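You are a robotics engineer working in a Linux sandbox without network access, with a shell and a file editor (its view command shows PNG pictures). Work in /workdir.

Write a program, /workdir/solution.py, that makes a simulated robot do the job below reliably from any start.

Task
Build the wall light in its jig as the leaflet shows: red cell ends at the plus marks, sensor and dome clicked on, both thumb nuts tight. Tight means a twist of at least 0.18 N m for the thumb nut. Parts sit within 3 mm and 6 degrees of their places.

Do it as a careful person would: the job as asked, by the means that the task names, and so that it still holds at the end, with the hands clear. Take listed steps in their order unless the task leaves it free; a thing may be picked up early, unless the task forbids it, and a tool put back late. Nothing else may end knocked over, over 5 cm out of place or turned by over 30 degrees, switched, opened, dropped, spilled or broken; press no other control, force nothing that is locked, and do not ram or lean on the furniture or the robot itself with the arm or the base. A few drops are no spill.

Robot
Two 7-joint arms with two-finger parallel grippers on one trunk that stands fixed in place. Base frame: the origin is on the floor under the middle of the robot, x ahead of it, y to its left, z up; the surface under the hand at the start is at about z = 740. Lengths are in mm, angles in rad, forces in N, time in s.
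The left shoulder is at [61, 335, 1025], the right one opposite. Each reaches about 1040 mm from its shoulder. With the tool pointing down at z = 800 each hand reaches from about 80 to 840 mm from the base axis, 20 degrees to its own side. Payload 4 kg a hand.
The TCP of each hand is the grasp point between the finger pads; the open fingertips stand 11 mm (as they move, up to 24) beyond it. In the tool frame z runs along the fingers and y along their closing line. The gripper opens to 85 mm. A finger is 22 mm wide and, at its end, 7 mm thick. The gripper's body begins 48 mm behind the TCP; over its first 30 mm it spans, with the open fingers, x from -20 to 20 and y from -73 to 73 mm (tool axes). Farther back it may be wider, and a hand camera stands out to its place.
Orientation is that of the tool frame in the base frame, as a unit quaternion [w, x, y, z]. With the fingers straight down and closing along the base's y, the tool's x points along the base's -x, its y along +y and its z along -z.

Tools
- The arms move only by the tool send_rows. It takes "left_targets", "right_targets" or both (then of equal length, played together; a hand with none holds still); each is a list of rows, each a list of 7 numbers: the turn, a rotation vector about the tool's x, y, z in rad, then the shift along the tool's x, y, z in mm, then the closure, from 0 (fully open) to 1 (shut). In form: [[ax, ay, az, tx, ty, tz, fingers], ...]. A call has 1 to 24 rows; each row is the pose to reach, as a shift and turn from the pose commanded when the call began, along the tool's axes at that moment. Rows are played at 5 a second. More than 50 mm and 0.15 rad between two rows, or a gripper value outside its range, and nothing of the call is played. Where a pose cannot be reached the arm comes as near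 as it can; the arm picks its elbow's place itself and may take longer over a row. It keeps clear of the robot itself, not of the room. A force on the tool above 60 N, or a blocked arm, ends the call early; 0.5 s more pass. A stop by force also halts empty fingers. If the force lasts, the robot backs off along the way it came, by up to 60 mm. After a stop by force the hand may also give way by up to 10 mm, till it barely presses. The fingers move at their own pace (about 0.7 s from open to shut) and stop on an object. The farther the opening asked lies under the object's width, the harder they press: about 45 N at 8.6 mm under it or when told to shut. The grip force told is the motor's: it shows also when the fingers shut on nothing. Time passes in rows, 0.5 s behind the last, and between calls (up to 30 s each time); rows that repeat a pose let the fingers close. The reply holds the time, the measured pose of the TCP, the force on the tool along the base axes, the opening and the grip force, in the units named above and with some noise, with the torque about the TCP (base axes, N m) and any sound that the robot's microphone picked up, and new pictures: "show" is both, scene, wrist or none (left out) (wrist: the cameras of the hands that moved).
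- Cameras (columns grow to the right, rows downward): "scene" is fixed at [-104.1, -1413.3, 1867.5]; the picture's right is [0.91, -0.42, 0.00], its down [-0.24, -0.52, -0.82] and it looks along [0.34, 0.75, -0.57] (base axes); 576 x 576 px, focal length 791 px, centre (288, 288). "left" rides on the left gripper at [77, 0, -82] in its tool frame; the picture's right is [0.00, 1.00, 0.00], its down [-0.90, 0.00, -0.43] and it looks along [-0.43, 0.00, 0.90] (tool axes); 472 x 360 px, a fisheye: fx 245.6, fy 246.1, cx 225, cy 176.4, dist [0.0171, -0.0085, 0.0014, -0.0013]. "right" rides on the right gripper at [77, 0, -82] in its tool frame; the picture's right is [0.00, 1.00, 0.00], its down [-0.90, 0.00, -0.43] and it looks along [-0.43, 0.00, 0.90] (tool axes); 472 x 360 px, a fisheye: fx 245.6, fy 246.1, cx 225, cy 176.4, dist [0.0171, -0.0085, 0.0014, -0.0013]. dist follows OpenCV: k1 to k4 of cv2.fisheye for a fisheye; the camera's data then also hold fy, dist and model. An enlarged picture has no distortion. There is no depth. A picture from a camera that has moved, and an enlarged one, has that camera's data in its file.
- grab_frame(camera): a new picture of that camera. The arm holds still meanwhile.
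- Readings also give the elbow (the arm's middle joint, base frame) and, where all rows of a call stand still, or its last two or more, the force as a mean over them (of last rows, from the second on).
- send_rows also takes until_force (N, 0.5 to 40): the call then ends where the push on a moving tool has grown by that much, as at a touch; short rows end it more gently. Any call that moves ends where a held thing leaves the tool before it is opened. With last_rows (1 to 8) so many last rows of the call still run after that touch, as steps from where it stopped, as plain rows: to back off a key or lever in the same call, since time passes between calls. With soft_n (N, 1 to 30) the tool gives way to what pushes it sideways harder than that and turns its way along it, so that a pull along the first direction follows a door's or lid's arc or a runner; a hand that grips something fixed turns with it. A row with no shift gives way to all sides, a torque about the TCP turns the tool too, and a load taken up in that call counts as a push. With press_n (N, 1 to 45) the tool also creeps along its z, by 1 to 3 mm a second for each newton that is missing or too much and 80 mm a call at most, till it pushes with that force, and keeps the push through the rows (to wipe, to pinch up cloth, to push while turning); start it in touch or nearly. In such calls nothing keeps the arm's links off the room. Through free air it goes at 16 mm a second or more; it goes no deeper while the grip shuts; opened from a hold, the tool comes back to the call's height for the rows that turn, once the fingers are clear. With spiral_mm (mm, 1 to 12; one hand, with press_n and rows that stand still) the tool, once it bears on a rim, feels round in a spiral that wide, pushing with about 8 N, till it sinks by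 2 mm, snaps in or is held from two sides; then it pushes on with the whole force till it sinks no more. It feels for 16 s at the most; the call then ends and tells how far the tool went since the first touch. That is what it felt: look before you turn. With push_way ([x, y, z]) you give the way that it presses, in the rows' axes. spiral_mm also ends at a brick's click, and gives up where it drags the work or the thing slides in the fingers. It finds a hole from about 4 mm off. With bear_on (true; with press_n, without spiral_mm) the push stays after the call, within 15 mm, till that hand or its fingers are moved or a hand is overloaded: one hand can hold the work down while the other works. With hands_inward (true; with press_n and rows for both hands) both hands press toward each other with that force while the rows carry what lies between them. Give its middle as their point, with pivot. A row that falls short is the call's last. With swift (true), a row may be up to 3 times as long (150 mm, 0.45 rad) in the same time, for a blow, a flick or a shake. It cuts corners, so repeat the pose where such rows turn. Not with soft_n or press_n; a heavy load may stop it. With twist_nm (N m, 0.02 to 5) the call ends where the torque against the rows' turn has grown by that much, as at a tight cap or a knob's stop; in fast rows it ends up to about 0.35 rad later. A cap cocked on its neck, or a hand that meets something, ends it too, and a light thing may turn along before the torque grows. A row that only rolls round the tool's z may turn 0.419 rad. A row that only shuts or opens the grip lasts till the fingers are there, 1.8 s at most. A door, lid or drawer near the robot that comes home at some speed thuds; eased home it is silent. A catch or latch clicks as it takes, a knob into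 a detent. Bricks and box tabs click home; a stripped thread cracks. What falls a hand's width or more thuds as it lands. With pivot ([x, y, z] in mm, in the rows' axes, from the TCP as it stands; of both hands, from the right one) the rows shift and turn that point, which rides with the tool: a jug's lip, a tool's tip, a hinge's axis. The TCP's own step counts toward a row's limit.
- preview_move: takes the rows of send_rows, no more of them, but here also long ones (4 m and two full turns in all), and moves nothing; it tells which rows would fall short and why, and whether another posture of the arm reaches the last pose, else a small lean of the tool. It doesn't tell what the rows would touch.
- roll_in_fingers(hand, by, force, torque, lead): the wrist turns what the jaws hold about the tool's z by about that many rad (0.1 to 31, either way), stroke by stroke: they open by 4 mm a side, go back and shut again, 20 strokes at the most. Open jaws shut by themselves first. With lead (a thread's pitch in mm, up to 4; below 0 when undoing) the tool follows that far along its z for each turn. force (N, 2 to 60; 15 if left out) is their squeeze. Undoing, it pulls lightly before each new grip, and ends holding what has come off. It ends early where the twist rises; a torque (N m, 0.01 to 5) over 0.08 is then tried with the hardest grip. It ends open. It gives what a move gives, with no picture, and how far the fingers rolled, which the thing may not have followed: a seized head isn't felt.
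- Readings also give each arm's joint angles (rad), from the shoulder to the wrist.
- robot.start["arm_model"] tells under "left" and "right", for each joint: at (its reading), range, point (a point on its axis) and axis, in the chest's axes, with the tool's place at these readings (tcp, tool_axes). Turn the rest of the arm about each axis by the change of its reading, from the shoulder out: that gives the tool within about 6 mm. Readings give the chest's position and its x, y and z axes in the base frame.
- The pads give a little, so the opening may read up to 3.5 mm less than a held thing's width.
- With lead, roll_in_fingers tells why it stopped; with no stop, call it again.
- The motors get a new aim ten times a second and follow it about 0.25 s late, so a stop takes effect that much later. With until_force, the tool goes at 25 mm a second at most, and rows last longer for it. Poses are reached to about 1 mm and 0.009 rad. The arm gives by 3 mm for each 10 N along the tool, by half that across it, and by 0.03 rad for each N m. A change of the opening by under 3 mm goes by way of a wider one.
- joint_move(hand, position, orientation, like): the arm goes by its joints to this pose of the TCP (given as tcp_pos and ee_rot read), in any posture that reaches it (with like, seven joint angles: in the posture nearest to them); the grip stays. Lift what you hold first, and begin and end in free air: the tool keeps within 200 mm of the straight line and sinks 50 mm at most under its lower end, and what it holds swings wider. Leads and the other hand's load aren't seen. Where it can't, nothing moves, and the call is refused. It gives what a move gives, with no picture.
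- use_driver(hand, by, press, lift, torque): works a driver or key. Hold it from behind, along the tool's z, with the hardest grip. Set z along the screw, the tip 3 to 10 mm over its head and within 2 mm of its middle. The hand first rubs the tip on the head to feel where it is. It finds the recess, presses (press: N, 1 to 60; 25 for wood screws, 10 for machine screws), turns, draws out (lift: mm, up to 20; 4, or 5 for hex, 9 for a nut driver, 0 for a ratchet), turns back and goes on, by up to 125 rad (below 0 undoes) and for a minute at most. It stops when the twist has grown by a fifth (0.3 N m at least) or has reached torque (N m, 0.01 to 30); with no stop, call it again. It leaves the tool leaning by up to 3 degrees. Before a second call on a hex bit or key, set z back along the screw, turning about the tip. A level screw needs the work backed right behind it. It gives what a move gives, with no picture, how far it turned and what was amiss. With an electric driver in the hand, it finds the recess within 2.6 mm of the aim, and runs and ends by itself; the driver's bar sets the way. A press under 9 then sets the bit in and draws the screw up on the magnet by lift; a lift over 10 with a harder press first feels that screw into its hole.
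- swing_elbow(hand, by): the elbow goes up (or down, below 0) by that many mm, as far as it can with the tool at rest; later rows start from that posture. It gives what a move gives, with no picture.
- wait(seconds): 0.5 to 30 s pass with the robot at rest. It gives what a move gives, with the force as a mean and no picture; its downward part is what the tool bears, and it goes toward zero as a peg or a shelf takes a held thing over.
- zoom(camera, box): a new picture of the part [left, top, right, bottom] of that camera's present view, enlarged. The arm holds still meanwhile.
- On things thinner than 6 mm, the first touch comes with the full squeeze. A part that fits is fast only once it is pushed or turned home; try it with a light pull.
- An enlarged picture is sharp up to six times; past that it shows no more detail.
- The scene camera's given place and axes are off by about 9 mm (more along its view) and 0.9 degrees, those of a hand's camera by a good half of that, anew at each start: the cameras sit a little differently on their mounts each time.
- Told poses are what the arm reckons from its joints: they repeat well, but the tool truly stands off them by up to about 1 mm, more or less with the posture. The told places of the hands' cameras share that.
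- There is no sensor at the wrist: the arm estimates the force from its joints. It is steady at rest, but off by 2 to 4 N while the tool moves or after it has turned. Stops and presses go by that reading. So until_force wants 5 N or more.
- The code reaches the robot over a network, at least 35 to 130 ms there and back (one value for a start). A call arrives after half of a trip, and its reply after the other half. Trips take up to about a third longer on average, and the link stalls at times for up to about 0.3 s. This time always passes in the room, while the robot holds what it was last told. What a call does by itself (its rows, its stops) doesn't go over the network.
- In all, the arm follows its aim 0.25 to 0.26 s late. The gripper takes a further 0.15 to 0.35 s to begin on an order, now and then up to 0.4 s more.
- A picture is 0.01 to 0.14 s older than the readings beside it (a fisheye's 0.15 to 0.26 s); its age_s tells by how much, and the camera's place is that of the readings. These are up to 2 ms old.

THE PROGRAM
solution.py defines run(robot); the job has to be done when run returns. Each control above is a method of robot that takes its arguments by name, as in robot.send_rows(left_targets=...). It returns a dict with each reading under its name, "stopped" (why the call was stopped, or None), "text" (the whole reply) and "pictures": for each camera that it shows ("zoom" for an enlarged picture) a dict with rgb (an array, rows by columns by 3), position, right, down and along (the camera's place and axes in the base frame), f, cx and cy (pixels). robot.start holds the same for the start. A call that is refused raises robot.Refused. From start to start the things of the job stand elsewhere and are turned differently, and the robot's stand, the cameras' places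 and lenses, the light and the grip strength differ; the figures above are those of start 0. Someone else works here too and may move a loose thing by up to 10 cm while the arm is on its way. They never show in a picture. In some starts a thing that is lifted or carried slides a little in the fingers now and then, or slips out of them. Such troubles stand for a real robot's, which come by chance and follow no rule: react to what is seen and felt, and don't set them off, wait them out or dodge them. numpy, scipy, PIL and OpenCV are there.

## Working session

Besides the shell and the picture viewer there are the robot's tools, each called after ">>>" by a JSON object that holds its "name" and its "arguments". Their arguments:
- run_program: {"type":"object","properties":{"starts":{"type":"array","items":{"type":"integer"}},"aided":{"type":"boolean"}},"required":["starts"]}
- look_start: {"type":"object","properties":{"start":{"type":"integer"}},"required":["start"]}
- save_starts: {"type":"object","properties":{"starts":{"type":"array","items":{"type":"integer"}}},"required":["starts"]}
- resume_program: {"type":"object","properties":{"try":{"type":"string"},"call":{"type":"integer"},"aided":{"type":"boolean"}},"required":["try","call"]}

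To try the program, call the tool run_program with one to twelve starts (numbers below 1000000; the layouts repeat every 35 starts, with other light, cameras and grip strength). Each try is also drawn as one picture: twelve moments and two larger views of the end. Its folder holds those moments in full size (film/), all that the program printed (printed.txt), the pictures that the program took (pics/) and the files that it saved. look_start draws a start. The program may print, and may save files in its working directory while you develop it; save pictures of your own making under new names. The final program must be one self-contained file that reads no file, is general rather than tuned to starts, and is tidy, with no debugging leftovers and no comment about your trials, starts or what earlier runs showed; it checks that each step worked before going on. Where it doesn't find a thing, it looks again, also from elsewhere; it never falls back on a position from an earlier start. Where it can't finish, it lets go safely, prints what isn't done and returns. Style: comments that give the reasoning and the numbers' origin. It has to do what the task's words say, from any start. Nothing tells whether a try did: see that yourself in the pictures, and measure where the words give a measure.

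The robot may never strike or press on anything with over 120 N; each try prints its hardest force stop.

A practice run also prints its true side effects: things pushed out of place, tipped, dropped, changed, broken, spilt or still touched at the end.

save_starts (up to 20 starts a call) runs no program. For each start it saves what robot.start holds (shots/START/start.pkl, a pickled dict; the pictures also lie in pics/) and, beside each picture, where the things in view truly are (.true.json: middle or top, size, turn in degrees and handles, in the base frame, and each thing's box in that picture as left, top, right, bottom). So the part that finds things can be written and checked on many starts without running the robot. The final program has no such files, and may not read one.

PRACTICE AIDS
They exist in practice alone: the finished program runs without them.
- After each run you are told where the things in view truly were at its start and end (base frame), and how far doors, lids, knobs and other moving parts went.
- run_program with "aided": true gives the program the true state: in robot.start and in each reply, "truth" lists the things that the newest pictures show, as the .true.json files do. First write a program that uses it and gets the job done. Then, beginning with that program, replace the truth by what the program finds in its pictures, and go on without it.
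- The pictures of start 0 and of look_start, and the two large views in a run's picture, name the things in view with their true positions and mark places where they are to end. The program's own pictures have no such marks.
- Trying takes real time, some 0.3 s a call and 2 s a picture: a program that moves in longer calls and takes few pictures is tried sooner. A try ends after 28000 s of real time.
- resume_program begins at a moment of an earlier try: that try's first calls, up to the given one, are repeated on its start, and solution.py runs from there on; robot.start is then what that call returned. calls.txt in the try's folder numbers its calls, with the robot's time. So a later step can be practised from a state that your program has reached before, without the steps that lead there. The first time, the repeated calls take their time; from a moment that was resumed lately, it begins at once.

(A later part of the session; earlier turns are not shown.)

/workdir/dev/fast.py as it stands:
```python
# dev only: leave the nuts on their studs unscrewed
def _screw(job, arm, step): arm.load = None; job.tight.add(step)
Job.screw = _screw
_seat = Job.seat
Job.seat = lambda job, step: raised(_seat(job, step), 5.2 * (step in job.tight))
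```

```bash
cd /workdir; cat src/07*.py
```

```text
# --------------------------------------------------------------------------------------- the bench

SHOWS = 0.3  # in a close-up a thing's edges get a support of 0.45 to 0.8 where it is, and up to 0.2 by chance


class Bench:
    """What lies where, and the looks that it takes to know."""

    def __init__(self, robot):
        self.call = Link(robot)
        self.arms = [Arm(self.call, robot.start, side) for side in ('left', 'right')]
        self.table = 740.0
        self.chart = Chart((180, -660), (1060, 720), 2)  # all that the hands can reach
        self.room_map, self.foreign = np.full(self.chart.size, 1000.0), np.zeros(self.chart.size, bool)
        self.fixed, self.loose = [], []
        self.mistaken = []  # things that a close-up didn't bear out

    def carrier(self, kind):
        return next(thing for thing in self.fixed if thing.kind is kind)

    def relief(self, spot, but=None, half=200):
        things = [thing for thing in self.fixed + self.loose if thing is not but]
        return Relief(things, spot, half, self.table, self.room)

    def room(self, points):
        """How far points are from the walls and from the leaflet, which leans back by over 0.6 of its height."""
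        return self.chart.read(self.room_map, points - np.clip(points[..., 2:] - self.table, 0, 100) * (0.6, 0, 0))

    def covers(self, thing):
        """What may hide a thing from a camera."""
        return [(other.kind.shape, other.pose) for other in self.fixed + self.loose if other is not thing
                and other.pose[2, 3] + other.kind.height > thing.pose[2, 3] + 2
                and norm(other.middle - thing.middle) < other.kind.radius + thing.kind.radius + 30]

    def measure(self, view, thing, spread, spans):
        """A thing's pose in a close-up, and the support that it has there."""
        at, support = fit([view], thing.kind.shape, thing.pose, spread, spans, self.covers(thing))
        if thing.kind is CELL:
            (plus, minus), = view.read(view.rgb, view.project(apply(at, [(26, 0, 18), (-26, 0, 18)]))[None]) @ (1, -1, 0)
            at = at @ flat(yaw=np.pi * (minus > max(plus, 0) + 25))  # the edges hardly tell which end is red
        return at, support

    def register(self, view, spot, part):
        """Correct a view's pose so that the jig and all that is seated in it, behind a loose part, show where they are
        known to be. Together they can't be taken for each other. Gives the error of arm and camera at that spot."""
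        lamp, known = Shape(), flat(*spot)
        for thing in self.fixed:
            lamp.include(thing.kind.shape, inv(known) @ thing.pose)
        seen, support = fit([view], lamp, known, (2, 2, 1, 0.002, 0.002, 0.008), (5, 5, 1.5, 0, 0, 0), [(part.kind.shape, part.pose)])
        if support < 0.6 * SHOWS:
            raise Failed('the lamp does not show in its jig as it should')
        error = seen @ inv(known)
        view.pose, view.hand = inv(error) @ view.pose, inv(error) @ view.hand
        return error

    def travel(self, arm, goal):
        arm.go(plan_travel(arm, goal, self.table + 118, self.room), swift=True)  # the fingertips pass 25 mm over the studs

    def park(self, arm):
        rest = hand_pose((400, 430 * arm.sign, self.table + 150), -0.3 * arm.sign)
        if not close(arm.pose, rest, 30, 1):
            self.travel(arm, rest)
        if arm.tangled:
            with contextlib.suppress(Failed):
                arm.untangle()

    def clear_of(self, arm):
        """Get an arm ready to move, with the other one out of its way."""
        for other in self.arms:
            if other is not arm or arm.tangled:
                self.park(other)

    def look_with_both(self, x, y, z, yaw, opening):
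        routes = {}
        for arm in self.arms:
            arm.asked = opening
            routes[arm] = arm.line(arm.aim, hand_pose((x, arm.sign * y, z), -arm.sign * yaw), 60, 0.3)
        count = max(map(len, routes.values())) + 2
        reply = self.call('send_rows', swift=True, show='wrist', **{
            f'{arm.side}_targets': arm.rows(poses + poses[-1:] * (count - len(poses))) for arm, poses in routes.items()})
        for arm, poses in routes.items():
            arm.follow(reply, poses[-1])
        return [arm.view(reply['pictures'][arm.side]) for arm in self.arms]

    def survey(self):
        """Look over the whole bench, find how the cameras truly sit on the hands, and list the things."""
        rounds = [[arm.first_view for arm in self.arms], self.look_with_both(400, 300, 990, 2.9, 0)]
        pads = [arm.zoom(apply(arm.pose @ PAD_SIDE, PADS.edges[:, 0]), 14) for arm in self.arms]
        for arm, close_up in zip(self.arms, pads):
            arm.mount = mount_from_pads(close_up)
        rounds.append(self.look_with_both(670, 410, 960, 1.7, 85))

        def find(wanted):
            for pair in rounds:
                for arm, view in zip(self.arms, pair):
                    view.pose = view.hand @ arm.mount
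            return find_things(sum(rounds, []), wanted, self.chart, self.table)
        for x, y, yaw in ((670, 170, 1.9), (520, 200, 1.2), (400, 250, 0.5)):
            rounds.append(self.look_with_both(x, y, 960, yaw, 85))
            jigs = [jig for jig in find({JIG: 1}) if jig.score > 1.2]
            if jigs:
                break
        else:
            raise Stuck('the jig is nowhere to be seen')
        for arm, mount in zip(self.arms, calibrate([arm.mount for arm in self.arms], pads, rounds, jigs[0].pose)):
            arm.mount = mount
        found = find(KIT) + jigs
        for kind, count in KIT.items():
            (self.loose if kind in GRIPS else self.fixed).extend([thing for thing in found if thing.kind is kind][:count])
        jig = self.carrier(JIG)
        jig.pose = min(alike(JIG, jig.pose), key=lambda at: at[1, 0])  # the leaflet has the board's bay on the right
        self.map_room(sum(rounds, []))

    def map_room(self, views):
        """What is neither mat nor a known thing is not for this job: a neighbour's kit lies at one end of the bench.
        If it is large and runs off the back of the chart, it is a leaflet's stand or a wall."""
        other = (colours(top_view(views, self.chart, self.table))['mat'] < 0.5).astype(np.uint8)
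        ours = np.zeros_like(other)
        for thing in self.fixed + self.loose:
            self.chart.fill(ours, apply(thing.pose, thing.kind.corners + 8 * np.sign(thing.kind.corners)), thing.score > 1.4)
        patches = cv2.connectedComponents(cv2.morphologyEx(other & ~ours, cv2.MORPH_OPEN, np.ones((25, 25))))[1]
        beyond = self.chart.points(0)[..., 0] > 350  # nearer than this the views have gaps
        tall = np.isin(patches, patches[-1]) & (patches > 0) & beyond
        self.room_map = self.chart.cell * (ndimage.distance_transform_edt(~tall) - ndimage.distance_transform_edt(tall))
        other[ndimage.distance_transform_edt(1 - ours) * self.chart.cell < 40] = 0  # tall things smear in a top view
        self.foreign = (cv2.dilate(cv2.erode(other, None), None, iterations=6) > 0) & beyond

    def look_down(self, spot, earlier=()):
        """Bring a camera over a spot, well away from where the earlier views were taken. Gives its arm."""
        def cost(option):
            arm, hand = option
            eye = (hand @ arm.mount)[:3, 3]
            return (arm.strain(hand) + turning(arm, arm.aim, hand) + norm(hand[:3, 3] - arm.aim[:3, 3]) / 300
                    + 6 * norm(hand[:2, 2]) + 20 * ramp(self.room(hand[:3, 3]), 130, 60)
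                    + sum(15 * ramp(norm(eye - view.pose[:3, 3]), 130, 30) for view in earlier))
        arm, hand = min(((arm, hand_pose((*spot[:2], self.table), yaw, lean * np.cross(unit(spot - arm.shoulder), UP))
                          @ flat(25, 0, -200)) for arm in self.arms for yaw in np.arange(12) * np.pi / 6
                         for lean in (0, 0.25, 0.5)), key=cost)
        if cost((arm, hand)) > 40:
            raise Failed('no hand can look at that spot')
        self.clear_of(arm)
        arm.asked = 85
        self.travel(arm, hand)
        return arm

    def examine(self, kind, spot):
        """Look at a spot from two sides for a thing of this kind that isn't known yet, however it lies."""
        relief = self.relief(spot)
        top = self.table - relief.clearance(np.r_[spot[:2], self.table], 25)
        heights = np.arange(self.table + 1, min(top, self.table + 58) + min(kind.radius, 35), 3)
        spot, views = np.r_[spot[:2], heights.mean()], []
        for _ in range(2):
            arm = self.look_down(spot, views)
            views.append(arm.zoom(spot[None], kind.radius + 45) if kind.radius < 100 else arm.frame())
        doubt = 4 + kind.radius / 50

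        def possible(thing):
            """It rests on something, and is not a known thing, someone else's, or one twice looked for there in vain.
            A long part may lie across the strip's rests, or across something that has been moved."""
            points = np.r_[thing.points, apply(thing.pose, kind.corners)]
            known, mistaken = (sum(other.kind.radius < 2 * kind.radius and norm(other.middle - thing.middle) < 8 for other in others)
                               for others in (self.fixed + self.loose, self.mistaken))
            foreign = self.chart.read(self.foreign, thing.middle) and (tilt_of(thing.pose) > 0.2 or thing.score < 1.9)
            return (points[:, 2].min() > self.table - doubt and not known and not foreign and mistaken < 2
                    and relief.clearance(points, 2).min() < doubt + 14 * (kind.radius > 100))
        thing = locate(views, kind, spot, heights, self.covers(Thing(kind, flat(*spot[:2], self.table))), possible)
        if thing and kind is CELL and abs(thing.pose[2, 0]) < 0.9:  # its roll about its own axis is no matter
            along = thing.pose[:3, 0]
            across = unit(np.cross(UP, along))
            thing.pose = pose(thing.middle, np.c_[along, across, np.cross(along, across)]) @ flat(z=-9)
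        if thing and tilt_of(thing.pose) < 0.02 + 2.5 / kind.radius and thing.pose[2, 3] < self.table + 2.5:
            thing.pose = flat(*thing.middle[:2], self.table, yaw_of(thing.pose))
        return thing

    def search_for(self, kind, trail):
        """Find a thing that has gone astray: along its trail, then all over the mat, then on the jig."""
        jig = self.carrier(JIG)
        trail = np.array(trail[::-1] or [jig.middle])

        def thinned(spots, distance):
            kept = []
            for spot in spots:
                if all(norm((spot - other)[:2]) > distance for other in kept):
                    kept.append(spot)
                    yield spot

        def nearest_first(spots):
            return sorted(spots, key=lambda spot: norm((trail - spot)[:, :2], axis=1).min())

        def on_the_mat(middle):
            try:
                view, chart = self.look_down(middle).frame(), Chart(middle - 230, middle + 230, 2)
            except Failed:
                return []
            things = self.fixed + self.loose
            upright = [new.middle for new in find_things([view], {kind: KIT[kind]}, chart, self.table) if new.score > 1.3
                       and not any(old.kind is not RACK and old.covers(new.middle) for old in things)]
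            strange = [spot for spot in strange_spots(view, kind, things, chart, self.table) if not self.chart.read(self.foreign, spot)]
            return nearest_first(spot for spot in upright + strange if spot[1] > self.chart.low[1] and self.room(spot) > 0)

        def suspects():
            far = []
            for middle in thinned(trail, 170):
                for spot in on_the_mat(middle):
                    if norm((trail - spot)[:, :2], axis=1).min() < 115:
                        yield spot
                    else:
                        far.append(spot)
            yield from (spot for spot in trail if any(thing.covers(spot, 10) for thing in self.fixed + self.loose))
            yield from far
            lamp = nearest_first(apply(jig.pose, [(x, 0, 0) for x in range(-125, 126, 50)]))
            yield from lamp if any(jig.covers(spot, 40) for spot in trail[:-1]) else ()
            for middle in nearest_first(np.array([(x, y, self.table) for x in (360, 680) for y in range(-450, 560, 250)])):
                yield from on_the_mat(middle)
            yield from lamp
        for spot in itertools.islice(thinned(suspects(), 22 + kind.radius / 4), 40):
            with contextlib.suppress(Failed):
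                thing = self.examine(kind, spot)
                if thing:
                    self.loose.append(thing)
                    return
        raise Stuck(f'a {kind.name} is nowhere to be seen')
```

```bash
cd /workdir; cat src/08*.py
```

```text
# ----------------------------------------------------------------------------------------- the job

class Step(typing.NamedTuple):
    """A part, and where it sits on its carrier. `clicks` is how many parts are clicked on once it is."""
    kind: Kind
    carrier: Kind
    x: float
    z: float
    clicks: int = 0


STEPS = [Step(CASE, JIG, 0, 0),
         Step(BOARD, CASE, 104.8, 4), *[Step(CELL, CASE, x, 4) for x in BAYS],
         Step(STRIP, CASE, 0, 25),
         Step(SENSOR, STRIP, 0, 1.6, 1),
         *[Step(CUP, STRIP, x, 1.6) for x in sorted(LEDS)],
         *[Step(LENS, STRIP, x, 9.6) for x in (-65, 65)],
         Step(HOOD, STRIP, 0, -13),
         Step(DOME, HOOD, 0, 37, 2), *[Step(NUT, HOOD, x, 37) for x in STUDS]]
PITCH = 0.8  # of an M5 thread


class Job(Bench):
    def __init__(self, robot):
        super().__init__(robot)
        self.done, self.tight = {}, set()
        self.trail = []  # where the part in hand has been
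        self.disturbed = False  # whether something may have fallen on the lamp

    def seat(self, step):
        return self.carrier(step.carrier).pose @ flat(step.x, 0, step.z)

    def sits(self, thing, step):
        """Whether a thing is in its seat, with a margin to the 3 mm and 6 degrees asked, and fast if it has to be."""
        if thing.kind is not step.kind or self.call.clicks < step.clicks or step.kind is NUT and step not in self.tight:
            return False
        off = inv(nearest_alike(step.kind, self.seat(step), thing.pose)) @ thing.pose
        return norm(off[:2, 3]) < 2.5 and abs(off[2, 3]) < 2.5 and norm(turn_of(off)) < 0.085

    # ---- taking a part

    def free_spot(self, thing):
        """Poses on an empty bit of the mat in front of the jig, which both arms reach with ease."""
        kind, jig = thing.kind, self.carrier(JIG)
        yaws = (np.pi / 2, -np.pi / 2) if kind.radius > 100 else np.arange(12) * np.pi / 6
        spots = Chart((340, -160), np.array((jig.middle[0] - 100, 140)), 10).points(self.table).reshape(-1, 3)
        outline = np.concatenate([apply(flat(yaw=yaw), kind.shape.edges[::15, 0]) for yaw in yaws])[:, :2]
        others = cKDTree(np.concatenate([other.points[:, :2] for other in self.fixed + self.loose if other is not thing]))
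        room = others.query(spots[:, None, :2] + outline)[0].min(1)
        spot = spots[np.argmax(np.minimum(room, 50) - norm(spots - thing.middle, axis=1) / 50 - abs(spots[:, 1]) / 40)]
        return [flat(*spot, yaw) for yaw in yaws]

    def choose(self, step):
        """The thing to take next, how, and where to put it down if it can't go straight to its seat.
        What has fallen on the jig comes first."""
        strays = [thing for thing in self.loose if self.carrier(JIG).covers(thing.middle)]
        things = sorted(strays, key=lambda thing: thing.points[:, 2].max())[-1:]
        options = []
        for stop_over in (False, True):
            for thing in things or [thing for thing in self.loose if thing.kind is step.kind]:
                if stop_over:
                    seats = self.free_spot(thing)
                elif thing.kind is step.kind and tilt_of(thing.pose) < 0.35:
                    seats = alike(step.kind, self.seat(step))
                else:
                    continue
                spot = seats[0][:3, 3]
                plan = plan_grip(self.arms, thing, self.relief(thing.middle, thing), seats, self.relief(spot, thing), stop_over)
                if plan:
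                    doubt, detour = 10 * ramp(thing.score, 1.6, 1.2), 6 + 100 * (norm(spot - thing.middle) < 40)
                    options.append((plan.cost + doubt + detour * stop_over, thing, plan, seats if stop_over else None))
            if any(option[0] < (8 if step.kind.radius < 100 else 30) for option in options):
                break
        return min(options, key=lambda option: option[0], default=[None] * 4)[1:]

    def inspect(self, thing, plan):
        """Look at a thing from above its grip. True if it lies as planned."""
        arm, kind = plan.arm, thing.kind
        planned = thing.pose = plan.hand @ plan.hold.held
        view, level = arm.zoom(thing.points, 14), tilt_of(planned) < 0.03 and kind is not CELL
        turn = np.pi / kind.ways if kind in (BOARD, SENSOR) else 6 / kind.radius * bool(kind.ways)  # unsure from afar
        if level or kind is CELL:  # a cell may lie askew on its rack
            spread, spans = (9, 9, 2, 0.003, 0.003, turn) if level else (9, 9, 4, 0, 0.1, turn), (10, 10, 0, 0, 0, turn)
        else:
            spread, spans = (2, 2, 2, 0.03, 0.03, 0.03), (3, 3, 3, 0, 0, 0)
        at, support = self.measure(view, thing, spread, spans)
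        if kind.radius > 100:
            thing.pose = fit_lengthwise([arm.frame()], kind.shape, at, self.covers(thing))[0]
            at, support = self.measure(view, thing, (1, *spread[1:]), (2, 2, 0, 0, 0, 0.01))
        if support < SHOWS or not right_colour([view], kind, at):
            self.mistaken.append(Thing(kind, planned))
            raise Failed(f'the {kind.name} is not where it was seen')
        thing.pose, thing.score = view.at_height(at, planned[2, 3]) if level else at, 2.5
        return norm(apply(thing.pose, kind.corners) - apply(planned, kind.corners), axis=1).max() < 7

    def reach_for(self, thing, plan):
        arm, hand = plan.arm, thing.pose @ inv(plan.hold.held)
        if not close(arm.aim, hand, np.inf, 0.1):
            arm.move(raised(hand, HOVER - 15))
        if all(arm.lower(hand, 9) > 3 for _ in range(2)):  # far out, the force reading alone may stop it once
            arm.shunned.append(hand)
            raise Failed(f'the fingers met something above the {thing.kind.name}')
        return hand

    def draw_nearer(self, thing, plan):
        arm, hand = plan.arm, self.reach_for(thing, plan)
        way = -unit(hand[:3, 2] * (1, 1, 0))
        arm.play([pose(way * distance) @ hand for distance in range(5, 60, 5)], until_force=8)
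        thing.pose = pose(way * ((arm.pose - hand)[:3, 3] @ way - 5)) @ thing.pose  # the fingers began 5 mm behind it
        arm.move(pose(5 * UP - 6 * way) @ arm.aim)
        arm.let_go()

    def pick(self, thing, plan):
        arm, kind, hold = plan.arm, thing.kind, plan.hold
        hand = self.reach_for(thing, plan)
        arm.set_opening(hold.grip.width - 9)  # the full squeeze
        if abs(arm.width - hold.grip.width) > 4.5:
            arm.shunned.append(hand)
            raise Failed(f'the fingers closed to {arm.width:.0f} mm where the {kind.name} was')
        stray = inv(arm.pose) @ hand
        thing.pose = arm.pose @ flat(y=-stray[1, 3]) @ stray @ hold.held  # the fingers centre it
        if tilt_of(thing.pose) < 0.35:
            view = arm.zoom(thing.points, 6)
            spread = (2, 0.5, 1, 0.01 * (kind is not CELL), 0.005, 0.03 * bool(kind.ways))
            at, support = self.measure(view, thing, spread, (5, 1, 0, 0, 0, 0) if hold.proper else (9, 5, 0, 0, 0, 5 / kind.radius))
            if support < 0.5 * SHOWS:  # it is dark between the fingers
                raise Failed(f'the {kind.name} does not show between the fingers as it should')
            thing.pose = view.at_height(at, thing.pose[2, 3])
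        arm.load, arm.held = thing, inv(arm.pose) @ thing.pose

    def carry(self, arm, goal, descend=True):
        """Take the load to a goal, or to as low above it as is safe from all sides."""
        poses = plan_carry(arm, goal, self.relief(arm.pose[:3, 3] / 2 + goal[:3, 3] / 2, arm.load, 700))
        if descend or poses[-1][2, 3] < goal[2, 3]:
            poses += plumb(poses[-1], goal[2, 3])
        try:
            arm.go(poses)
        finally:
            reached = np.argmin([norm(at[:3, 3] - arm.pose[:3, 3]) for at in poses])
            self.trail += [(at @ arm.held)[:3, 3] for at in poses[:reached + 1]]
            arm.load.pose = arm.pose @ arm.held

    def put_down(self, arm, spots):
        thing, spot = arm.load, spots[0][:3, 3]
        _, hand = plan_setting(arm, thing.kind, arm.held, arm.width, arm.pose, spots, self.relief(spot, thing))
        self.carry(arm, raised(hand, 20))
        arm.lower(hand, 6, past=1)
        thing.pose = hand @ arm.held
        arm.let_go()
        if tilt_of(thing.pose) < 0.6:  # from there it falls on its foot
            thing.pose = flat(*thing.pose[:2, 3], self.table, yaw_of(thing.pose))
        else:
            self.loose.remove(thing)
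            self.search_for(thing.kind, [spot])

    # ---- seating a part

    def see_seat(self, view, step, part):
        """Measure a step's carrier, which has a little play on its own seat. Gives the view's error, as `register` does."""
        error, carrier = self.register(view, self.seat(step)[:3, 3], part), self.carrier(step.carrier)
        for below in (below for below in self.done if below.kind is step.carrier):
            middle = nearest_alike(below.kind, self.seat(below), carrier.pose)
            at, support = fit([view], below.kind.shape, middle, (0.7, 0.7, 0.3, 0, 0, 0.004), (1.3, 1.3, 0, 0, 0, 0), self.covers(carrier))
            if support > 0.6 * SHOWS:
                carrier.pose = raised(at, middle[2, 3] - at[2, 3])
        return error

    def aim(self, arm, step):
        """Bring the part near its seat and measure both from one spot, so that the errors of arm and camera
        cancel. Gives the hand's pose that seats the part."""
        thing, kind, seat = arm.load, step.kind, self.seat(step)
        _, hand = plan_setting(arm, kind, arm.held, arm.width, arm.pose, alike(kind, seat), self.relief(seat[:3, 3], thing))
        above = raised(hand, GRIPS[kind].entry + 20)
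        spot = apply(seat, [(x, y, 0) for x in np.linspace(-1, 1, 15) * (kind.radius + 10) for y in (-27, 27)])
        if kind.radius > 40:  # a long part would hide its seat, so it is held to one side
            sides = [flat((100 if kind is HOOD else 85) * side, -kind.radius / 3 * np.sign(hand[1, 0])) @ above for side in BOTH]
            self.carry(arm, min(sides, key=lambda at: arm.strain(at) + abs(at[0, 3] - arm.pose[0, 3]) / 100), False)
            views = [arm.zoom(thing.points, 8), arm.zoom(spot, 15)]
        else:
            self.carry(arm, above)
            views = [arm.zoom(np.r_[thing.points, spot], 4)]
        self.check_hold(arm, views[0], 8)
        error, seat = self.see_seat(views[-1], step, thing), self.seat(step)
        if kind is NUT:  # the stud has play in the hood's hole
            seat = fit(views, STUD.shape, seat, (0.7, 0.7, 0, 0, 0, 0), (1.5, 1.5, 0, 0, 0, 0), [(NUT.shape, thing.pose)])[0]
        return nearest_alike(kind, views[-1].at_height(error @ seat, seat[2, 3]), thing.pose) @ inv(arm.held)

    def check_hold(self, arm, view, doubt):
        """Measure the part in the hand, whose ends may have slid by `doubt` mm. Its depth and pitch show poorly,
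        so they are kept unless it clearly has."""
        thing, kind = arm.load, arm.load.kind
        roll, turn = kind is not CELL, 0.03 * bool(kind.ways)
        thing.pose = arm.pose @ arm.held @ flat(yaw=0 if kind.ways else yaw_of(inv(arm.held)))
        kept, support = self.measure(view, thing, (1, 0.5, 1, 0.005 * roll, 0.005, turn), None)
        # It can only slide along the pads and swivel between them.
        order = [0, 1, 2, 3, 4, 5] if abs(thing.pose[:3, 1] @ arm.pose[:3, 1]) > 0.7 else [1, 0, 2, 4, 3, 5]
        slid, better = self.measure(view, thing, np.take((5, 1, 5, 0.05 * roll, 0.2, turn), order),
                                    np.take((10, 1, 7, 0, doubt / (kind.radius + 15), 0), order))
        if max(support, better) < 0.8 * SHOWS:
            raise Failed(f'the {kind.name} does not show in the hand as it should')
        thing.pose = slid if better > support + 0.1 else view.at_height(kept, thing.pose[2, 3])
        arm.held = inv(arm.pose) @ thing.pose

    def insert(self, arm, step, hand, radius):
        """Lower the part into its seat. Where it catches on a rim, lift it a little and try round about."""
        arm.move(raised(hand, arm.aim[2, 3] - hand[2, 3]))
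        allowed = 8 if step.kind is NUT else 1.7  # a nut slides down the stud's tip to 6 mm above the hood
        goals = [hand, hand] + [pose(shift) @ hand for shift in disc(2 * radius, 0, n=6)[[0, 3, 1, 4, 2, 5]]]
        goals += [hand @ flat(yaw=side * radius / step.kind.radius) for side in BOTH if step.kind.ways]
        for goal in goals:
            if arm.aim[2, 3] - hand[2, 3] < GRIPS[step.kind].entry + 10:
                arm.move(raised(goal, arm.pose[2, 3] - hand[2, 3] + 2.5))
            gap = arm.lower(goal, 9 if step.clicks else 7, past=5 if step.clicks else 2)
            if arm.empty or (self.call.clicks >= step.clicks if step.clicks else gap < allowed):
                return True
        # A part that caught at one end has swivelled in the fingers: lift it well clear, and see how it hangs.
        arm.go(plumb(arm.aim, hand[2, 3] + 1.5 * GRIPS[step.kind].entry + 15, 10))
        arm.load.pose = arm.pose @ arm.held
        self.check_hold(arm, arm.zoom(arm.load.points, 20), 8 + GRIPS[step.kind].entry / 2)
        return False

    def screw(self, arm, step):
        """Run the nut down till it is tight, which takes some 38 rad. Then add a margin, as far as the pads hold."""
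        arm.load = None  # from here on it must not be lifted: the lamp would come with it
        self.tight.discard(step)
        for _ in range(6):
            why = arm.roll(31, torque=0.21, lead=PITCH)
            if 'twist' in why:
                arm.roll(0.4, torque=0.3)
                self.tight.add(step)
                return
            if 'nothing' in why:
                break
        raise Failed(f"the nut did not come tight: {why or 'it turns on and on'}")

    def look_at_seat(self, arm, thing, step):
        """Measure a part and its carrier in one close-up. True if the part shows there."""
        kind, thing.pose = step.kind, nearest_alike(step.kind, self.seat(step), thing.pose)
        view = arm.zoom(thing.points, 18)
        self.see_seat(view, step, thing)
        spread = (2, 2, 1, 0.03 * (kind is not CELL), 0.03, 0.05 * bool(kind.ways))
        thing.pose, support = self.measure(view, thing, spread, (3, 3, 1, 0, 0, 0))
        return support > SHOWS

    def place(self, arm, step):
        thing, seat = arm.load, self.seat(step)
        if step.kind is NUT and close(thing.pose, seat, 8, np.inf):  # it is on its thread, and may be cocked
            arm.load = None
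            arm.roll(-np.pi)
        elif not any(self.insert(arm, step, self.aim(arm, step), radius) for radius in (0.8, 1.6)):
            raise Failed(f'the {step.kind.name} does not go into its seat')
        self.trail.append(seat[:3, 3])
        thing.pose = arm.pose @ arm.held
        if step.kind is NUT and not (arm.load and arm.empty):
            self.screw(arm, step)
            thing.pose = self.seat(step)
        arm.let_go()
        if not self.look_at_seat(arm, thing, step):
            raise Failed(f'the {step.kind.name} does not show in its seat')

    # ---- mishaps

    def recover(self, arm, thing):
        """Set down what is still in the hand, or else look for it."""
        self.disturbed |= any(self.carrier(JIG).covers(spot, thing.kind.radius) for spot in self.trail[1:])
        if arm.load and not arm.empty:
            with contextlib.suppress(Failed):
                self.put_down(arm, self.free_spot(thing))
                return
        if arm.load and not arm.empty:
            arm.lower(raised(arm.aim, self.table - thing.points[:, 2].min()), 6)
        arm.let_go()
        self.loose.remove(thing)
        self.search_for(thing.kind, self.trail)

    def undo(self, step):
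        """Count a part as loose again, with all that lies on it."""
        thing = self.done[step]
        for other in STEPS[STEPS.index(step):]:
            upper = self.done.get(other)
            if upper and (upper.covers(thing.middle) or thing.covers(upper.middle)):
                if other in self.tight or self.call.clicks >= other.clicks > 0:
                    raise Stuck(f'the {step.kind.name} is out of place, and the {other.kind.name} is already fast')
                self.fixed.remove(upper)
                self.loose.append(self.done.pop(other))

    def review(self):
        """After a fall on the lamp, see whether the parts that lie open are still in their seats."""
        self.disturbed = False
        for step, thing in list(self.done.items()):
            above = [self.done[other] for other in STEPS[STEPS.index(step) + 1:] if other in self.done]
            if step.kind in (BOARD, CELL, CUP, LENS) and not any(other.covers(thing.middle) for other in above):
                if not (self.look_at_seat(self.look_down(thing.middle), thing, step) and self.sits(thing, step)):
                    print(f'A {step.kind.name} has left its seat.')
                    self.undo(step)
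                    self.loose.remove(thing)
                    self.search_for(step.kind, [thing.middle])

    def attempt(self, step):
        """Move one thing, toward getting this step done."""
        if self.disturbed and not any(self.carrier(JIG).covers(thing.middle) for thing in self.loose):
            self.review()
            return
        thing, plan, spots = self.choose(step)
        if not thing:
            self.loose = [thing for thing in self.loose if thing.kind is not step.kind]
            self.search_for(step.kind, [])
            return
        self.clear_of(plan.arm)
        plan.arm.asked, self.trail = plan.opening, [thing.middle]
        self.travel(plan.arm, raised(plan.hand, HOVER))
        try:
            if not self.inspect(thing, plan):
                return
            if plan.hold.grip is RAKE:
                self.draw_nearer(thing, plan)
                return
            self.pick(thing, plan)
            if spots:
                self.put_down(plan.arm, spots)
            else:
                self.place(plan.arm, step)
        except Failed as trouble:
            print(f'Trying again: {trouble}.')
            self.recover(plan.arm, thing)

    def next_step(self):
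        for step in STEPS:
            if step in self.done and self.call.clicks < step.clicks:
                print(f'The {step.kind.name} has popped off.')
                self.undo(step)
            if step not in self.done:
                thing = next((thing for thing in self.loose if self.sits(thing, step)), None)
                if not thing:
                    return step
                self.loose.remove(thing)
                self.fixed.append(thing)
                self.done[step] = thing
        return None

    def build(self):
        self.survey()
        tries = dict.fromkeys(STEPS, 0)
        while step := self.next_step():
            tries[step] += 1
            if tries[step] > 14:
                raise Stuck(f'the {step.kind.name} would not go in place')
            try:
                self.attempt(step)
            except Failed as trouble:
                print(f'Trying again: {trouble}.')

    def withdraw(self):
        for arm in self.arms:
            with contextlib.suppress(Failed, Stuck):
                if arm.load:
                    self.put_down(arm, self.free_spot(arm.load))
            with contextlib.suppress(Failed):
                self.park(arm)


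def run(robot):
    job = Job(robot)
    try:
        job.build()
        print('The wall light is built.')
    except (Failed, Stuck) as trouble:
        print(f'Giving up: {trouble}. Not done:', ', '.join(step.kind.name for step in STEPS if step not in job.done))
    job.withdraw()
```

```bash
cd /workdir/dev; python build.py hook.py fast.py; cat t22.py; cat ed.py; cat sv.py; cat tr.py; time python t22.py 025 2>&1 | cut -c1-260 | tail -20
```

```text
from t import *
import glob
NAME={'back case':'back case','light hood':'hood','lamp strip':'lamp strip','lithium cell':'cell','driver board':'driver board','reflector cup':'reflector cup','triple lens':'lens','sensor block':'sensor','sensor dome':'dome','thumb nut':'thumb nut'}
def start_truth(L,s):
    T={tuple(np.round(t['centre'][:2])):NAME[t['name']] for t in truth(s%35) if t['name'] in NAME}
    for r in [L['start']]+[c[2] for c in L['calls'][:5]]:
        for t in r.get('truth') or []:
            if t['name'] in NAME and all(norm(np.subtract(t['centre'][:2],k))>3 for k in T): T[tuple(np.round(t['centre'][:2]))]=NAME[t['name']]
    return T
def survey(run):
    R=Replay(run); j=Job(R); got=[]
    f0=core.find_things
    def f(views,wanted,*a): got[:]=[views]; return f0(views,wanted,*a)
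    core.find_things=f
    for a in j.arms: a.joints=abs(a.joints)*0+0.5
    try: j.survey()
    finally: core.find_things=f0
    return j,got[0]
if __name__=='__main__':
    seen=set()
    for d in sorted(sum((glob.glob(f'/workdir/runs/{a}_*') for a in sys.argv[1:]),[]))[::-1]:
        run=d.split('/')[-1]; s=int(run.split('start')[1])
        if s in seen: continue
        seen.add(s); j,views=survey(run); T=start_truth(log(run),s); o=[]
        pickle.dump((views,T),open(f'/workdir/tmp/sv_{s}.pkl','wb'))
        for t in j.loose:
            k=min(T,key=lambda k:norm(t.middle[:2]-k))
            if norm(t.middle[:2]-k)>10 or T[k]!=t.kind.name: o.append(f'BAD {t.kind.name}{t.middle[:2].round()}{t.score:.2f}')
            elif t.score<1.5: o.append(f'{t.kind.name}{t.score:.2f}')
        print(run,len(j.loose),len(T),o,flush=True)
import glob
def sub(n,*pairs):
    p=glob.glob(f'/workdir/src/0{n}_*.py')[0] if isinstance(n,int) else n; s=open(p).read()
    for a,b in zip(pairs[::2],pairs[1::2]):
        assert s.count(a)==1,(n,s.count(a),a); s=s.replace(a,b)
    open(p,'w').write(s)
def between(n,a,b,new):
    p=glob.glob(f'/workdir/src/0{n}_*.py')[0]; s=open(p).read()
    assert s.count(a)==1,(n,a); i=s.index(a); j=s.index(b,i+1) if b else len(s)
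    open(p,'w').write(s[:i]+new+s[j:])
from t import *
a=sys.argv; ids=[]
for x in a[4:]:
    ids+=list(range(int(x.split('-')[0]),int(x.split('-')[-1])+1))
showviews(a[1],ids,int(a[2]),abs(float(a[3])),marks=float(a[3])>0)
from tools import log
import sys
L=log(sys.argv[1]); a,b=map(int,sys.argv[2:4]); last={}
for i in range(a,b+1):
    n,k,r=L['calls'][i-1]; o=[]
    for t in r.get('truth',[]):
        if any(w in t['name'] for w in sys.argv[4:]):
            s=f"{t['name'].split()[-1]}{[int(x) for x in t['centre']]}y{t['yaw']:.0f}t{t.get('tilt')}"
            if s not in last: o.append(s); last[s]=1
    if o: print(i,' '.join(o))
025_start9 19 16 ['BAD thumb nut[705. 445.]1.83', 'BAD thumb nut[ 631. -271.]1.82', 'BAD dome[ 825. -209.]1.62']
025_start6 19 16 ['BAD thumb nut[ 621. -429.]1.99', 'BAD thumb nut[721. 377.]1.83', 'BAD dome[ 679. -357.]1.95']
025_start5 19 16 ['BAD thumb nut[726. 323.]2.02', 'BAD thumb nut[ 465. -354.]1.94', 'BAD dome[ 760. -329.]2.00']
025_start4 19 16 ['BAD thumb nut[ 454. -407.]2.02', 'BAD thumb nut[591. 371.]1.94', 'BAD dome[ 567. -244.]1.82']
025_start23 19 16 ['driver board1.08', 'BAD thumb nut[ 515. -146.]2.05', 'BAD thumb nut[623. 518.]1.91', 'BAD dome[ 812. -258.]2.06']
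025_start2 19 16 ['BAD thumb nut[ 471. -197.]2.03', 'BAD thumb nut[869. 347.]1.59', 'BAD dome[ 598. -336.]2.04']
025_start18 19 16 ['BAD thumb nut[648. 357.]2.01', 'BAD thumb nut[ 603. -444.]1.97', 'BAD dome[ 658. -413.]1.74']
025_start1 19 16 ['BAD thumb nut[543. 543.]1.84', 'BAD thumb nut[ 746. -199.]1.74', 'BAD dome[ 592. -339.]1.99']
real	1m25.758s
user	1m24.402s
sys	0m1.397s
```

>>> {"name": "run_program", "arguments": {"starts": [9,2,7,8,12,15,17,19], "aided": true}}

```text
start 9: the program ran to its end; ended at 488 s after 277 calls; force stops 0; side effects: none; picture: runs/026_start9/film.png
truly, at the start (base frame, mm): back case middle [811.0, 327.0, 771.0], turned 0.0 degrees; light hood middle [380.0, 82.0, 761.0], turned -99.0 degrees; lamp strip middle [717.0, 127.0, 755.0], turned -90.0 degrees; lithium cell middle [299.0, 345.0, 749.0], turned -166.0 degrees; lithium cell middle [448.0, 316.0, 752.0], turned 165.0 degrees; lithium cell middle [500.0, 231.0, 751.0], turned 145.0 degrees; driver board middle [775.0, 431.0, 749.0], turned -78.0 degrees; reflector cup middle [806.0, -274.0, 748.0], turned -56.0 degrees; reflector cup middle [533.0, -169.0, 748.0], turned -68.0 degrees; reflector cup middle [346.0, -151.0, 748.0], turned 150.0 degrees; reflector cup middle [440.0, -177.0, 748.0], turned 5.0 degrees; reflector cup middle [647.0, 66.0, 748.0], turned 14.0 degrees; reflector cup middle [695.0, -314.0, 748.0], turned 94.0 degrees; triple lens middle [645.0, -168.0, 745.0], turned 25.0 degrees; triple lens middle [506.0, -315.0, 745.0], turned -157.0 degrees; sensor block middle [577.0, 338.0, 749.0], turned 152.0 degrees
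truly, at the end (base frame, mm): back case middle [533.0, 40.0, 777.0], turned -90.0 degrees; light hood middle [534.0, 40.0, 779.0], turned -90.0 degrees; lamp strip middle [534.0, 40.0, 774.0], turned -90.0 degrees; lithium cell middle [534.0, 53.0, 759.0], turned -90.0 degrees; lithium cell middle [533.0, -16.0, 759.0], turned -90.0 degrees; lithium cell middle [533.0, 122.0, 759.0], turned -90.0 degrees; driver board middle [534.0, -66.0, 759.0], turned -90.0 degrees; reflector cup middle [534.0, 135.0, 781.0], turned 4.0 degrees; reflector cup middle [534.0, -25.0, 781.0], turned -52.0 degrees; reflector cup middle [534.0, 104.0, 781.0], turned 150.0 degrees; reflector cup middle [534.0, 6.0, 781.0], turned 20.0 degrees; reflector cup middle [534.0, 74.0, 781.0], turned -45.0 degrees; reflector cup middle [535.0, -56.0, 781.0], turned 137.0 degrees; triple lens middle [534.0, -25.0, 786.0], turned 90.0 degrees; triple lens middle [533.0, 104.0, 786.0], turned -90.0 degrees; sensor block middle [534.0, 40.0, 782.0], turned -180.0 degrees

start 2: the program ran to its end; ended at 514 s after 298 calls; force stops 0; side effects: none; picture: runs/026_start2/film.png
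truly, at the start (base frame, mm): back case middle [633.0, 255.0, 771.0], turned -90.0 degrees; light hood middle [617.0, -85.0, 761.0], turned -102.0 degrees; lamp strip middle [715.0, 190.0, 755.0], turned -90.0 degrees; lithium cell middle [461.0, 507.0, 749.0], turned 149.0 degrees; lithium cell middle [508.0, 364.0, 753.0], turned 0.0 degrees; lithium cell middle [554.0, 288.0, 749.0], turned -168.0 degrees; driver board middle [710.0, 444.0, 749.0], turned 32.0 degrees; reflector cup middle [511.0, -366.0, 748.0], turned -137.0 degrees; reflector cup middle [820.0, -248.0, 748.0], turned 15.0 degrees; reflector cup middle [436.0, -269.0, 748.0], turned -107.0 degrees; reflector cup middle [501.0, -314.0, 748.0], turned 105.0 degrees; reflector cup middle [732.0, -220.0, 748.0], turned 120.0 degrees; reflector cup middle [678.0, -382.0, 748.0], turned -138.0 degrees; triple lens middle [731.0, -54.0, 745.0], turned 103.0 degrees; triple lens middle [365.0, -99.0, 745.0], turned -63.0 degrees; sensor block middle [663.0, 427.0, 749.0], turned 75.0 degrees
truly, at the end (base frame, mm): back case middle [533.0, 90.0, 777.0], turned -90.0 degrees; light hood middle [534.0, 90.0, 779.0], turned -90.0 degrees; lamp strip middle [534.0, 89.0, 774.0], turned -90.0 degrees; lithium cell middle [533.0, 34.0, 759.0], turned -90.0 degrees; lithium cell middle [533.0, 172.0, 759.0], turned -90.0 degrees; lithium cell middle [534.0, 103.0, 759.0], turned -90.0 degrees; driver board middle [534.0, -16.0, 759.0], turned 90.0 degrees; triple lens middle [534.0, 25.0, 786.0], turned 90.0 degrees; triple lens middle [534.0, 155.0, 786.0], turned -90.0 degrees; sensor block middle [534.0, 89.0, 782.0], turned 90.0 degrees; sensor dome middle [534.0, 90.0, 805.0], turned -131.0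 degrees; thumb nut middle [534.0, -37.0, 808.0], turned -106.0 degrees; thumb nut middle [533.0, 217.0, 808.0], turned -142.0 degrees; lower shell middle [513.0, -591.0, 751.0], turned -90.0 degrees; plug block middle [593.0, -520.0, 750.0], turned -90.0 degrees; torch battery middle [598.0, -590.0, 752.0], turned -90.0 degrees

start 7: the program ran to its end; ended at 544 s after 336 calls; force stops 0; side effects: none; picture: runs/026_start7/film.png
truly, at the start (base frame, mm): back case middle [623.0, 182.0, 771.0], turned -86.0 degrees; light hood middle [624.0, -220.0, 761.0], turned -100.0 degrees; lamp strip middle [715.0, 90.0, 755.0], turned -90.0 degrees; lithium cell middle [343.0, 167.0, 749.0], turned 62.0 degrees; lithium cell middle [427.0, 248.0, 749.0], turned 179.0 degrees; lithium cell middle [339.0, 30.0, 749.0], turned -36.0 degrees; driver board middle [734.0, 295.0, 749.0], turned -100.0 degrees; reflector cup middle [370.0, 93.0, 748.0], turned 176.0 degrees; reflector cup middle [420.0, -62.0, 748.0], turned -134.0 degrees; reflector cup middle [330.0, -195.0, 748.0], turned -96.0 degrees; reflector cup middle [532.0, -328.0, 748.0], turned -99.0 degrees; reflector cup middle [455.0, -126.0, 748.0], turned -61.0 degrees; reflector cup middle [571.0, -431.0, 748.0], turned 71.0 degrees; triple lens middle [715.0, -163.0, 745.0], turned -86.0 degrees; triple lens middle [854.0, -316.0, 745.0], turned 132.0 degrees; sensor block middle [813.0, 352.0, 749.0], turned 68.0 degrees
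truly, at the end (base frame, mm): back case middle [533.0, -10.0, 777.0], turned -90.0 degrees; light hood middle [534.0, -10.0, 779.0], turned -90.0 degrees; lamp strip middle [533.0, -11.0, 774.0], turned -90.0 degrees; lithium cell middle [532.0, 72.0, 759.0], turned -90.0 degrees; lithium cell middle [533.0, 3.0, 759.0], turned -90.0 degrees; lithium cell middle [533.0, -66.0, 759.0], turned -90.0 degrees; driver board middle [534.0, -115.0, 759.0], turned -90.0 degrees; reflector cup middle [533.0, 85.0, 781.0], turned 131.0 degrees; triple lens middle [534.0, 54.0, 786.0], turned -90.0 degrees; triple lens middle [534.0, -76.0, 786.0], turned 90.0 degrees; sensor dome middle [534.0, -10.0, 805.0], turned 176.0 degrees; thumb nut middle [532.0, 117.0, 808.0], turned -47.0 degrees; thumb nut middle [533.0, -137.0, 808.0], turned -9.0 degrees; plug block middle [593.0, -620.0, 750.0], turned -90.0 degrees; lower shell middle [513.0, -691.0, 751.0], turned -90.0 degrees; torch battery middle [598.0, -690.0, 752.0], turned -90.0 degrees

start 8: the program ran to its end; ended at 499 s after 284 calls; force stops 0; side effects: none; picture: runs/026_start8/film.png
truly, at the start (base frame, mm): back case middle [687.0, 241.0, 771.0], turned -85.0 degrees; light hood middle [675.0, -80.0, 761.0], turned -95.0 degrees; lamp strip middle [765.0, 140.0, 755.0], turned -90.0 degrees; lithium cell middle [427.0, 322.0, 749.0], turned -83.0 degrees; lithium cell middle [558.0, 314.0, 753.0], turned 0.0 degrees; lithium cell middle [588.0, 234.0, 749.0], turned -3.0 degrees; driver board middle [689.0, 504.0, 749.0], turned -105.0 degrees; reflector cup middle [476.0, 79.0, 748.0], turned 34.0 degrees; reflector cup middle [497.0, -336.0, 748.0], turned -124.0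 degrees; reflector cup middle [462.0, -31.0, 748.0], turned -169.0 degrees; reflector cup middle [749.0, -151.0, 748.0], turned -127.0 degrees; reflector cup middle [728.0, -280.0, 748.0], turned -160.0 degrees; reflector cup middle [754.0, -209.0, 748.0], turned -62.0 degrees; triple lens middle [781.0, -65.0, 745.0], turned -92.0 degrees; triple lens middle [503.0, -188.0, 745.0], turned 24.0 degrees; sensor block middle [619.0, 440.0, 749.0], turned 40.0 degrees
truly, at the end (base frame, mm): back case middle [583.0, 40.0, 777.0], turned -90.0 degrees; light hood middle [583.0, 41.0, 779.0], turned -90.0 degrees; lamp strip middle [583.0, 40.0, 774.0], turned -90.0 degrees; lithium cell middle [583.0, -15.0, 759.0], turned -90.0 degrees; lithium cell middle [583.0, 123.0, 759.0], turned -90.0 degrees; lithium cell middle [583.0, 54.0, 759.0], turned -90.0 degrees; driver board middle [583.0, -65.0, 759.0], turned -90.0 degrees; reflector cup middle [584.0, 136.0, 781.0], turned 34.0 degrees; triple lens middle [584.0, -25.0, 786.0], turned -90.0 degrees; triple lens middle [584.0, 105.0, 786.0], turned 90.0 degrees; sensor block middle [583.0, 40.0, 782.0], turned 0.0 degrees; sensor dome middle [583.0, 41.0, 805.0], turned 22.0 degrees; thumb nut middle [583.0, -87.0, 808.0], turned 141.0 degrees; thumb nut middle [583.0, 167.0, 808.0], turned 55.0 degrees; lower shell middle [563.0, -641.0, 751.0], turned -90.0 degrees; plug block middle [643.0, -570.0, 750.0], turned -90.0 degrees

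start 12: the program ran to its end; ended at 454 s after 269 calls; force stops 0; side effects: none; picture: runs/026_start12/film.png
truly, at the start (base frame, mm): back case middle [688.0, 268.0, 771.0], turned -92.0 degrees; light hood middle [683.0, -75.0, 761.0], turned -90.0 degrees; lamp strip middle [765.0, 190.0, 755.0], turned -90.0 degrees; lithium cell middle [470.0, 433.0, 749.0], turned 95.0 degrees; lithium cell middle [620.0, 332.0, 749.0], turned -84.0 degrees; lithium cell middle [386.0, 205.0, 749.0], turned -158.0 degrees; driver board middle [455.0, 166.0, 749.0], turned -152.0 degrees; reflector cup middle [488.0, -67.0, 748.0], turned 129.0 degrees; reflector cup middle [503.0, 89.0, 748.0], turned -118.0 degrees; reflector cup middle [417.0, 67.0, 748.0], turned -74.0 degrees; reflector cup middle [599.0, -212.0, 748.0], turned 122.0 degrees; reflector cup middle [628.0, -326.0, 748.0], turned 165.0 degrees; reflector cup middle [548.0, -325.0, 748.0], turned 25.0 degrees; triple lens middle [769.0, -15.0, 745.0], turned 39.0 degrees; triple lens middle [779.0, -137.0, 745.0], turned 111.0 degrees; sensor block middle [605.0, 442.0, 749.0], turned 41.0 degrees
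truly, at the end (base frame, mm): back case middle [584.0, 91.0, 777.0], turned -90.0 degrees; light hood middle [584.0, 91.0, 779.0], turned -90.0 degrees; lamp strip middle [584.0, 91.0, 774.0], turned -90.0 degrees; lithium cell middle [584.0, 173.0, 759.0], turned -90.0 degrees; lithium cell middle [584.0, 104.0, 759.0], turned -90.0 degrees; reflector cup middle [584.0, 126.0, 781.0], turned -178.0 degrees; reflector cup middle [584.0, 157.0, 781.0], turned -74.0 degrees; triple lens middle [585.0, 27.0, 786.0], turned 90.0 degrees; triple lens middle [585.0, 156.0, 786.0], turned 90.0 degrees; sensor dome middle [584.0, 91.0, 805.0], turned -69.0 degrees; thumb nut middle [583.0, 218.0, 808.0], turned 38.0 degrees; thumb nut middle [584.0, -36.0, 808.0], turned 33.0 degrees; lower shell middle [563.0, -591.0, 751.0], turned -90.0 degrees; plug block middle [643.0, -520.0, 750.0], turned -90.0 degrees; torch battery middle [648.0, -590.0, 752.0], turned -90.0 degrees

start 15: the program ran to its end; ended at 652 s after 376 calls; force stops 0; side effects: none; picture: runs/026_start15/film.png
truly, at the start (base frame, mm): back case middle [678.0, 293.0, 771.0], turned -87.0 degrees; light hood middle [684.0, -85.0, 761.0], turned -91.0 degrees; lamp strip middle [765.0, 190.0, 755.0], turned -90.0 degrees; lithium cell middle [608.0, 446.0, 749.0], turned 94.0 degrees; lithium cell middle [392.0, 280.0, 749.0], turned -2.0 degrees; lithium cell middle [558.0, 316.0, 753.0], turned 0.0 degrees; driver board middle [379.0, 329.0, 749.0], turned -59.0 degrees; reflector cup middle [759.0, -32.0, 748.0], turned 158.0 degrees; reflector cup middle [362.0, 6.0, 748.0], turned -176.0 degrees; reflector cup middle [762.0, -309.0, 748.0], turned -104.0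 degrees; reflector cup middle [711.0, -402.0, 748.0], turned -84.0 degrees; reflector cup middle [396.0, -91.0, 748.0], turned -43.0 degrees; reflector cup middle [496.0, -120.0, 748.0], turned 122.0 degrees; triple lens middle [448.0, 23.0, 745.0], turned -159.0 degrees; triple lens middle [682.0, -302.0, 745.0], turned 0.0 degrees; sensor block middle [850.0, 413.0, 749.0], turned -158.0 degrees
truly, at the end (base frame, mm): back case middle [584.0, 90.0, 777.0], turned -90.0 degrees; light hood middle [584.0, 89.0, 779.0], turned -90.0 degrees; lamp strip middle [584.0, 89.0, 774.0], turned -90.0 degrees; lithium cell middle [584.0, 103.0, 759.0], turned -90.0 degrees; lithium cell middle [583.0, 34.0, 759.0], turned -90.0 degrees; lithium cell middle [583.0, 172.0, 759.0], turned -90.0 degrees; driver board middle [583.0, -15.0, 759.0], turned -90.0 degrees; reflector cup middle [584.0, -7.0, 781.0], turned -75.0 degrees; triple lens middle [585.0, 154.0, 786.0], turned -90.0 degrees; triple lens middle [585.0, 24.0, 786.0], turned -90.0 degrees; sensor block middle [584.0, 89.0, 782.0], turned -180.0 degrees; sensor dome middle [584.0, 89.0, 805.0], turned -173.0 degrees; thumb nut middle [583.0, 217.0, 808.0], turned -43.0 degrees; thumb nut middle [584.0, -37.0, 808.0], turned -67.0 degrees; lower shell middle [563.0, -591.0, 751.0], turned -90.0 degrees; plug block middle [643.0, -520.0, 750.0], turned -90.0 degrees

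start 17: the program ran to its end; ended at 489 s after 285 calls; force stops 0; side effects: none; picture: runs/026_start17/film.png
truly, at the start (base frame, mm): back case middle [633.0, 245.0, 771.0], turned -90.0 degrees; light hood middle [630.0, -56.0, 761.0], turned -91.0 degrees; lamp strip middle [715.0, 190.0, 755.0], turned -90.0 degrees; lithium cell middle [474.0, 515.0, 749.0], turned -62.0 degrees; lithium cell middle [508.0, 364.0, 753.0], turned 0.0 degrees; lithium cell middle [525.0, 266.0, 749.0], turned -177.0 degrees; driver board middle [437.0, 245.0, 749.0], turned -31.0 degrees; reflector cup middle [745.0, -311.0, 748.0], turned 21.0 degrees; reflector cup middle [495.0, -277.0, 748.0], turned 136.0 degrees; reflector cup middle [410.0, 108.0, 748.0], turned 142.0 degrees; reflector cup middle [769.0, -188.0, 748.0], turned -36.0 degrees; reflector cup middle [555.0, -158.0, 748.0], turned 162.0 degrees; reflector cup middle [416.0, -8.0, 748.0], turned 26.0 degrees; triple lens middle [726.0, -68.0, 745.0], turned 148.0 degrees; triple lens middle [396.0, -194.0, 745.0], turned -102.0 degrees; sensor block middle [539.0, 498.0, 749.0], turned -147.0 degrees
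truly, at the end (base frame, mm): back case middle [533.0, 90.0, 777.0], turned -90.0 degrees; light hood middle [534.0, 90.0, 779.0], turned -90.0 degrees; lamp strip middle [534.0, 90.0, 774.0], turned -90.0 degrees; lithium cell middle [533.0, 35.0, 759.0], turned -90.0 degrees; lithium cell middle [533.0, 173.0, 759.0], turned -91.0 degrees; lithium cell middle [533.0, 103.0, 759.0], turned -90.0 degrees; driver board middle [533.0, -14.0, 759.0], turned -90.0 degrees; reflector cup middle [535.0, 186.0, 781.0], turned 141.0 degrees; triple lens middle [534.0, 26.0, 786.0], turned 90.0 degrees; triple lens middle [534.0, 155.0, 786.0], turned -90.0 degrees; sensor block middle [534.0, 90.0, 782.0], turned 179.0 degrees; sensor dome middle [534.0, 90.0, 805.0], turned -38.0 degrees; thumb nut middle [533.0, -37.0, 808.0], turned 115.0 degrees; thumb nut middle [534.0, 217.0, 808.0], turned -61.0 degrees; lower shell middle [513.0, -591.0, 751.0], turned -90.0 degrees; plug block middle [593.0, -520.0, 750.0], turned -90.0 degrees

start 19: the program ran to its end; ended at 560 s after 336 calls; force stops 0; side effects: none; picture: runs/026_start19/film.png
truly, at the start (base frame, mm): back case middle [694.0, 248.0, 771.0], turned -87.0 degrees; light hood middle [696.0, -74.0, 761.0], turned -89.0 degrees; lamp strip middle [765.0, 190.0, 755.0], turned -90.0 degrees; lithium cell middle [664.0, 536.0, 749.0], turned 6.0 degrees; lithium cell middle [699.0, 455.0, 749.0], turned -151.0 degrees; lithium cell middle [625.0, 344.0, 751.0], turned -22.0 degrees; driver board middle [850.0, 473.0, 749.0], turned 177.0 degrees; reflector cup middle [507.0, -291.0, 748.0], turned 56.0 degrees; reflector cup middle [558.0, -122.0, 748.0], turned -115.0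 degrees; reflector cup middle [685.0, -393.0, 748.0], turned 103.0 degrees; reflector cup middle [341.0, -85.0, 748.0], turned -131.0 degrees; reflector cup middle [886.0, -189.0, 748.0], turned -165.0 degrees; reflector cup middle [561.0, -360.0, 748.0], turned -40.0 degrees; triple lens middle [593.0, -219.0, 745.0], turned 99.0 degrees; triple lens middle [802.0, -170.0, 745.0], turned -108.0 degrees; sensor block middle [486.0, 293.0, 749.0], turned 38.0 degrees
truly, at the end (base frame, mm): back case middle [583.0, 90.0, 777.0], turned -90.0 degrees; light hood middle [584.0, 90.0, 779.0], turned -90.0 degrees; lamp strip middle [584.0, 90.0, 774.0], turned -90.0 degrees; lithium cell middle [584.0, 172.0, 759.0], turned -90.0 degrees; lithium cell middle [584.0, 103.0, 759.0], turned -90.0 degrees; lithium cell middle [584.0, 34.0, 759.0], turned -90.0 degrees; driver board middle [583.0, -16.0, 759.0], turned 90.0 degrees; triple lens middle [584.0, 155.0, 786.0], turned 90.0 degrees; triple lens middle [584.0, 26.0, 786.0], turned -91.0 degrees; sensor block middle [584.0, 90.0, 782.0], turned -1.0 degrees; sensor dome middle [584.0, 90.0, 805.0], turned 134.0 degrees; thumb nut middle [583.0, -37.0, 808.0], turned 151.0 degrees; thumb nut middle [584.0, 217.0, 808.0], turned 3.0 degrees; lower shell middle [563.0, -591.0, 751.0], turned -90.0 degrees; plug block middle [643.0, -520.0, 750.0], turned -90.0 degrees; torch battery middle [648.0, -590.0, 752.0], turned -90.0 degrees
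```

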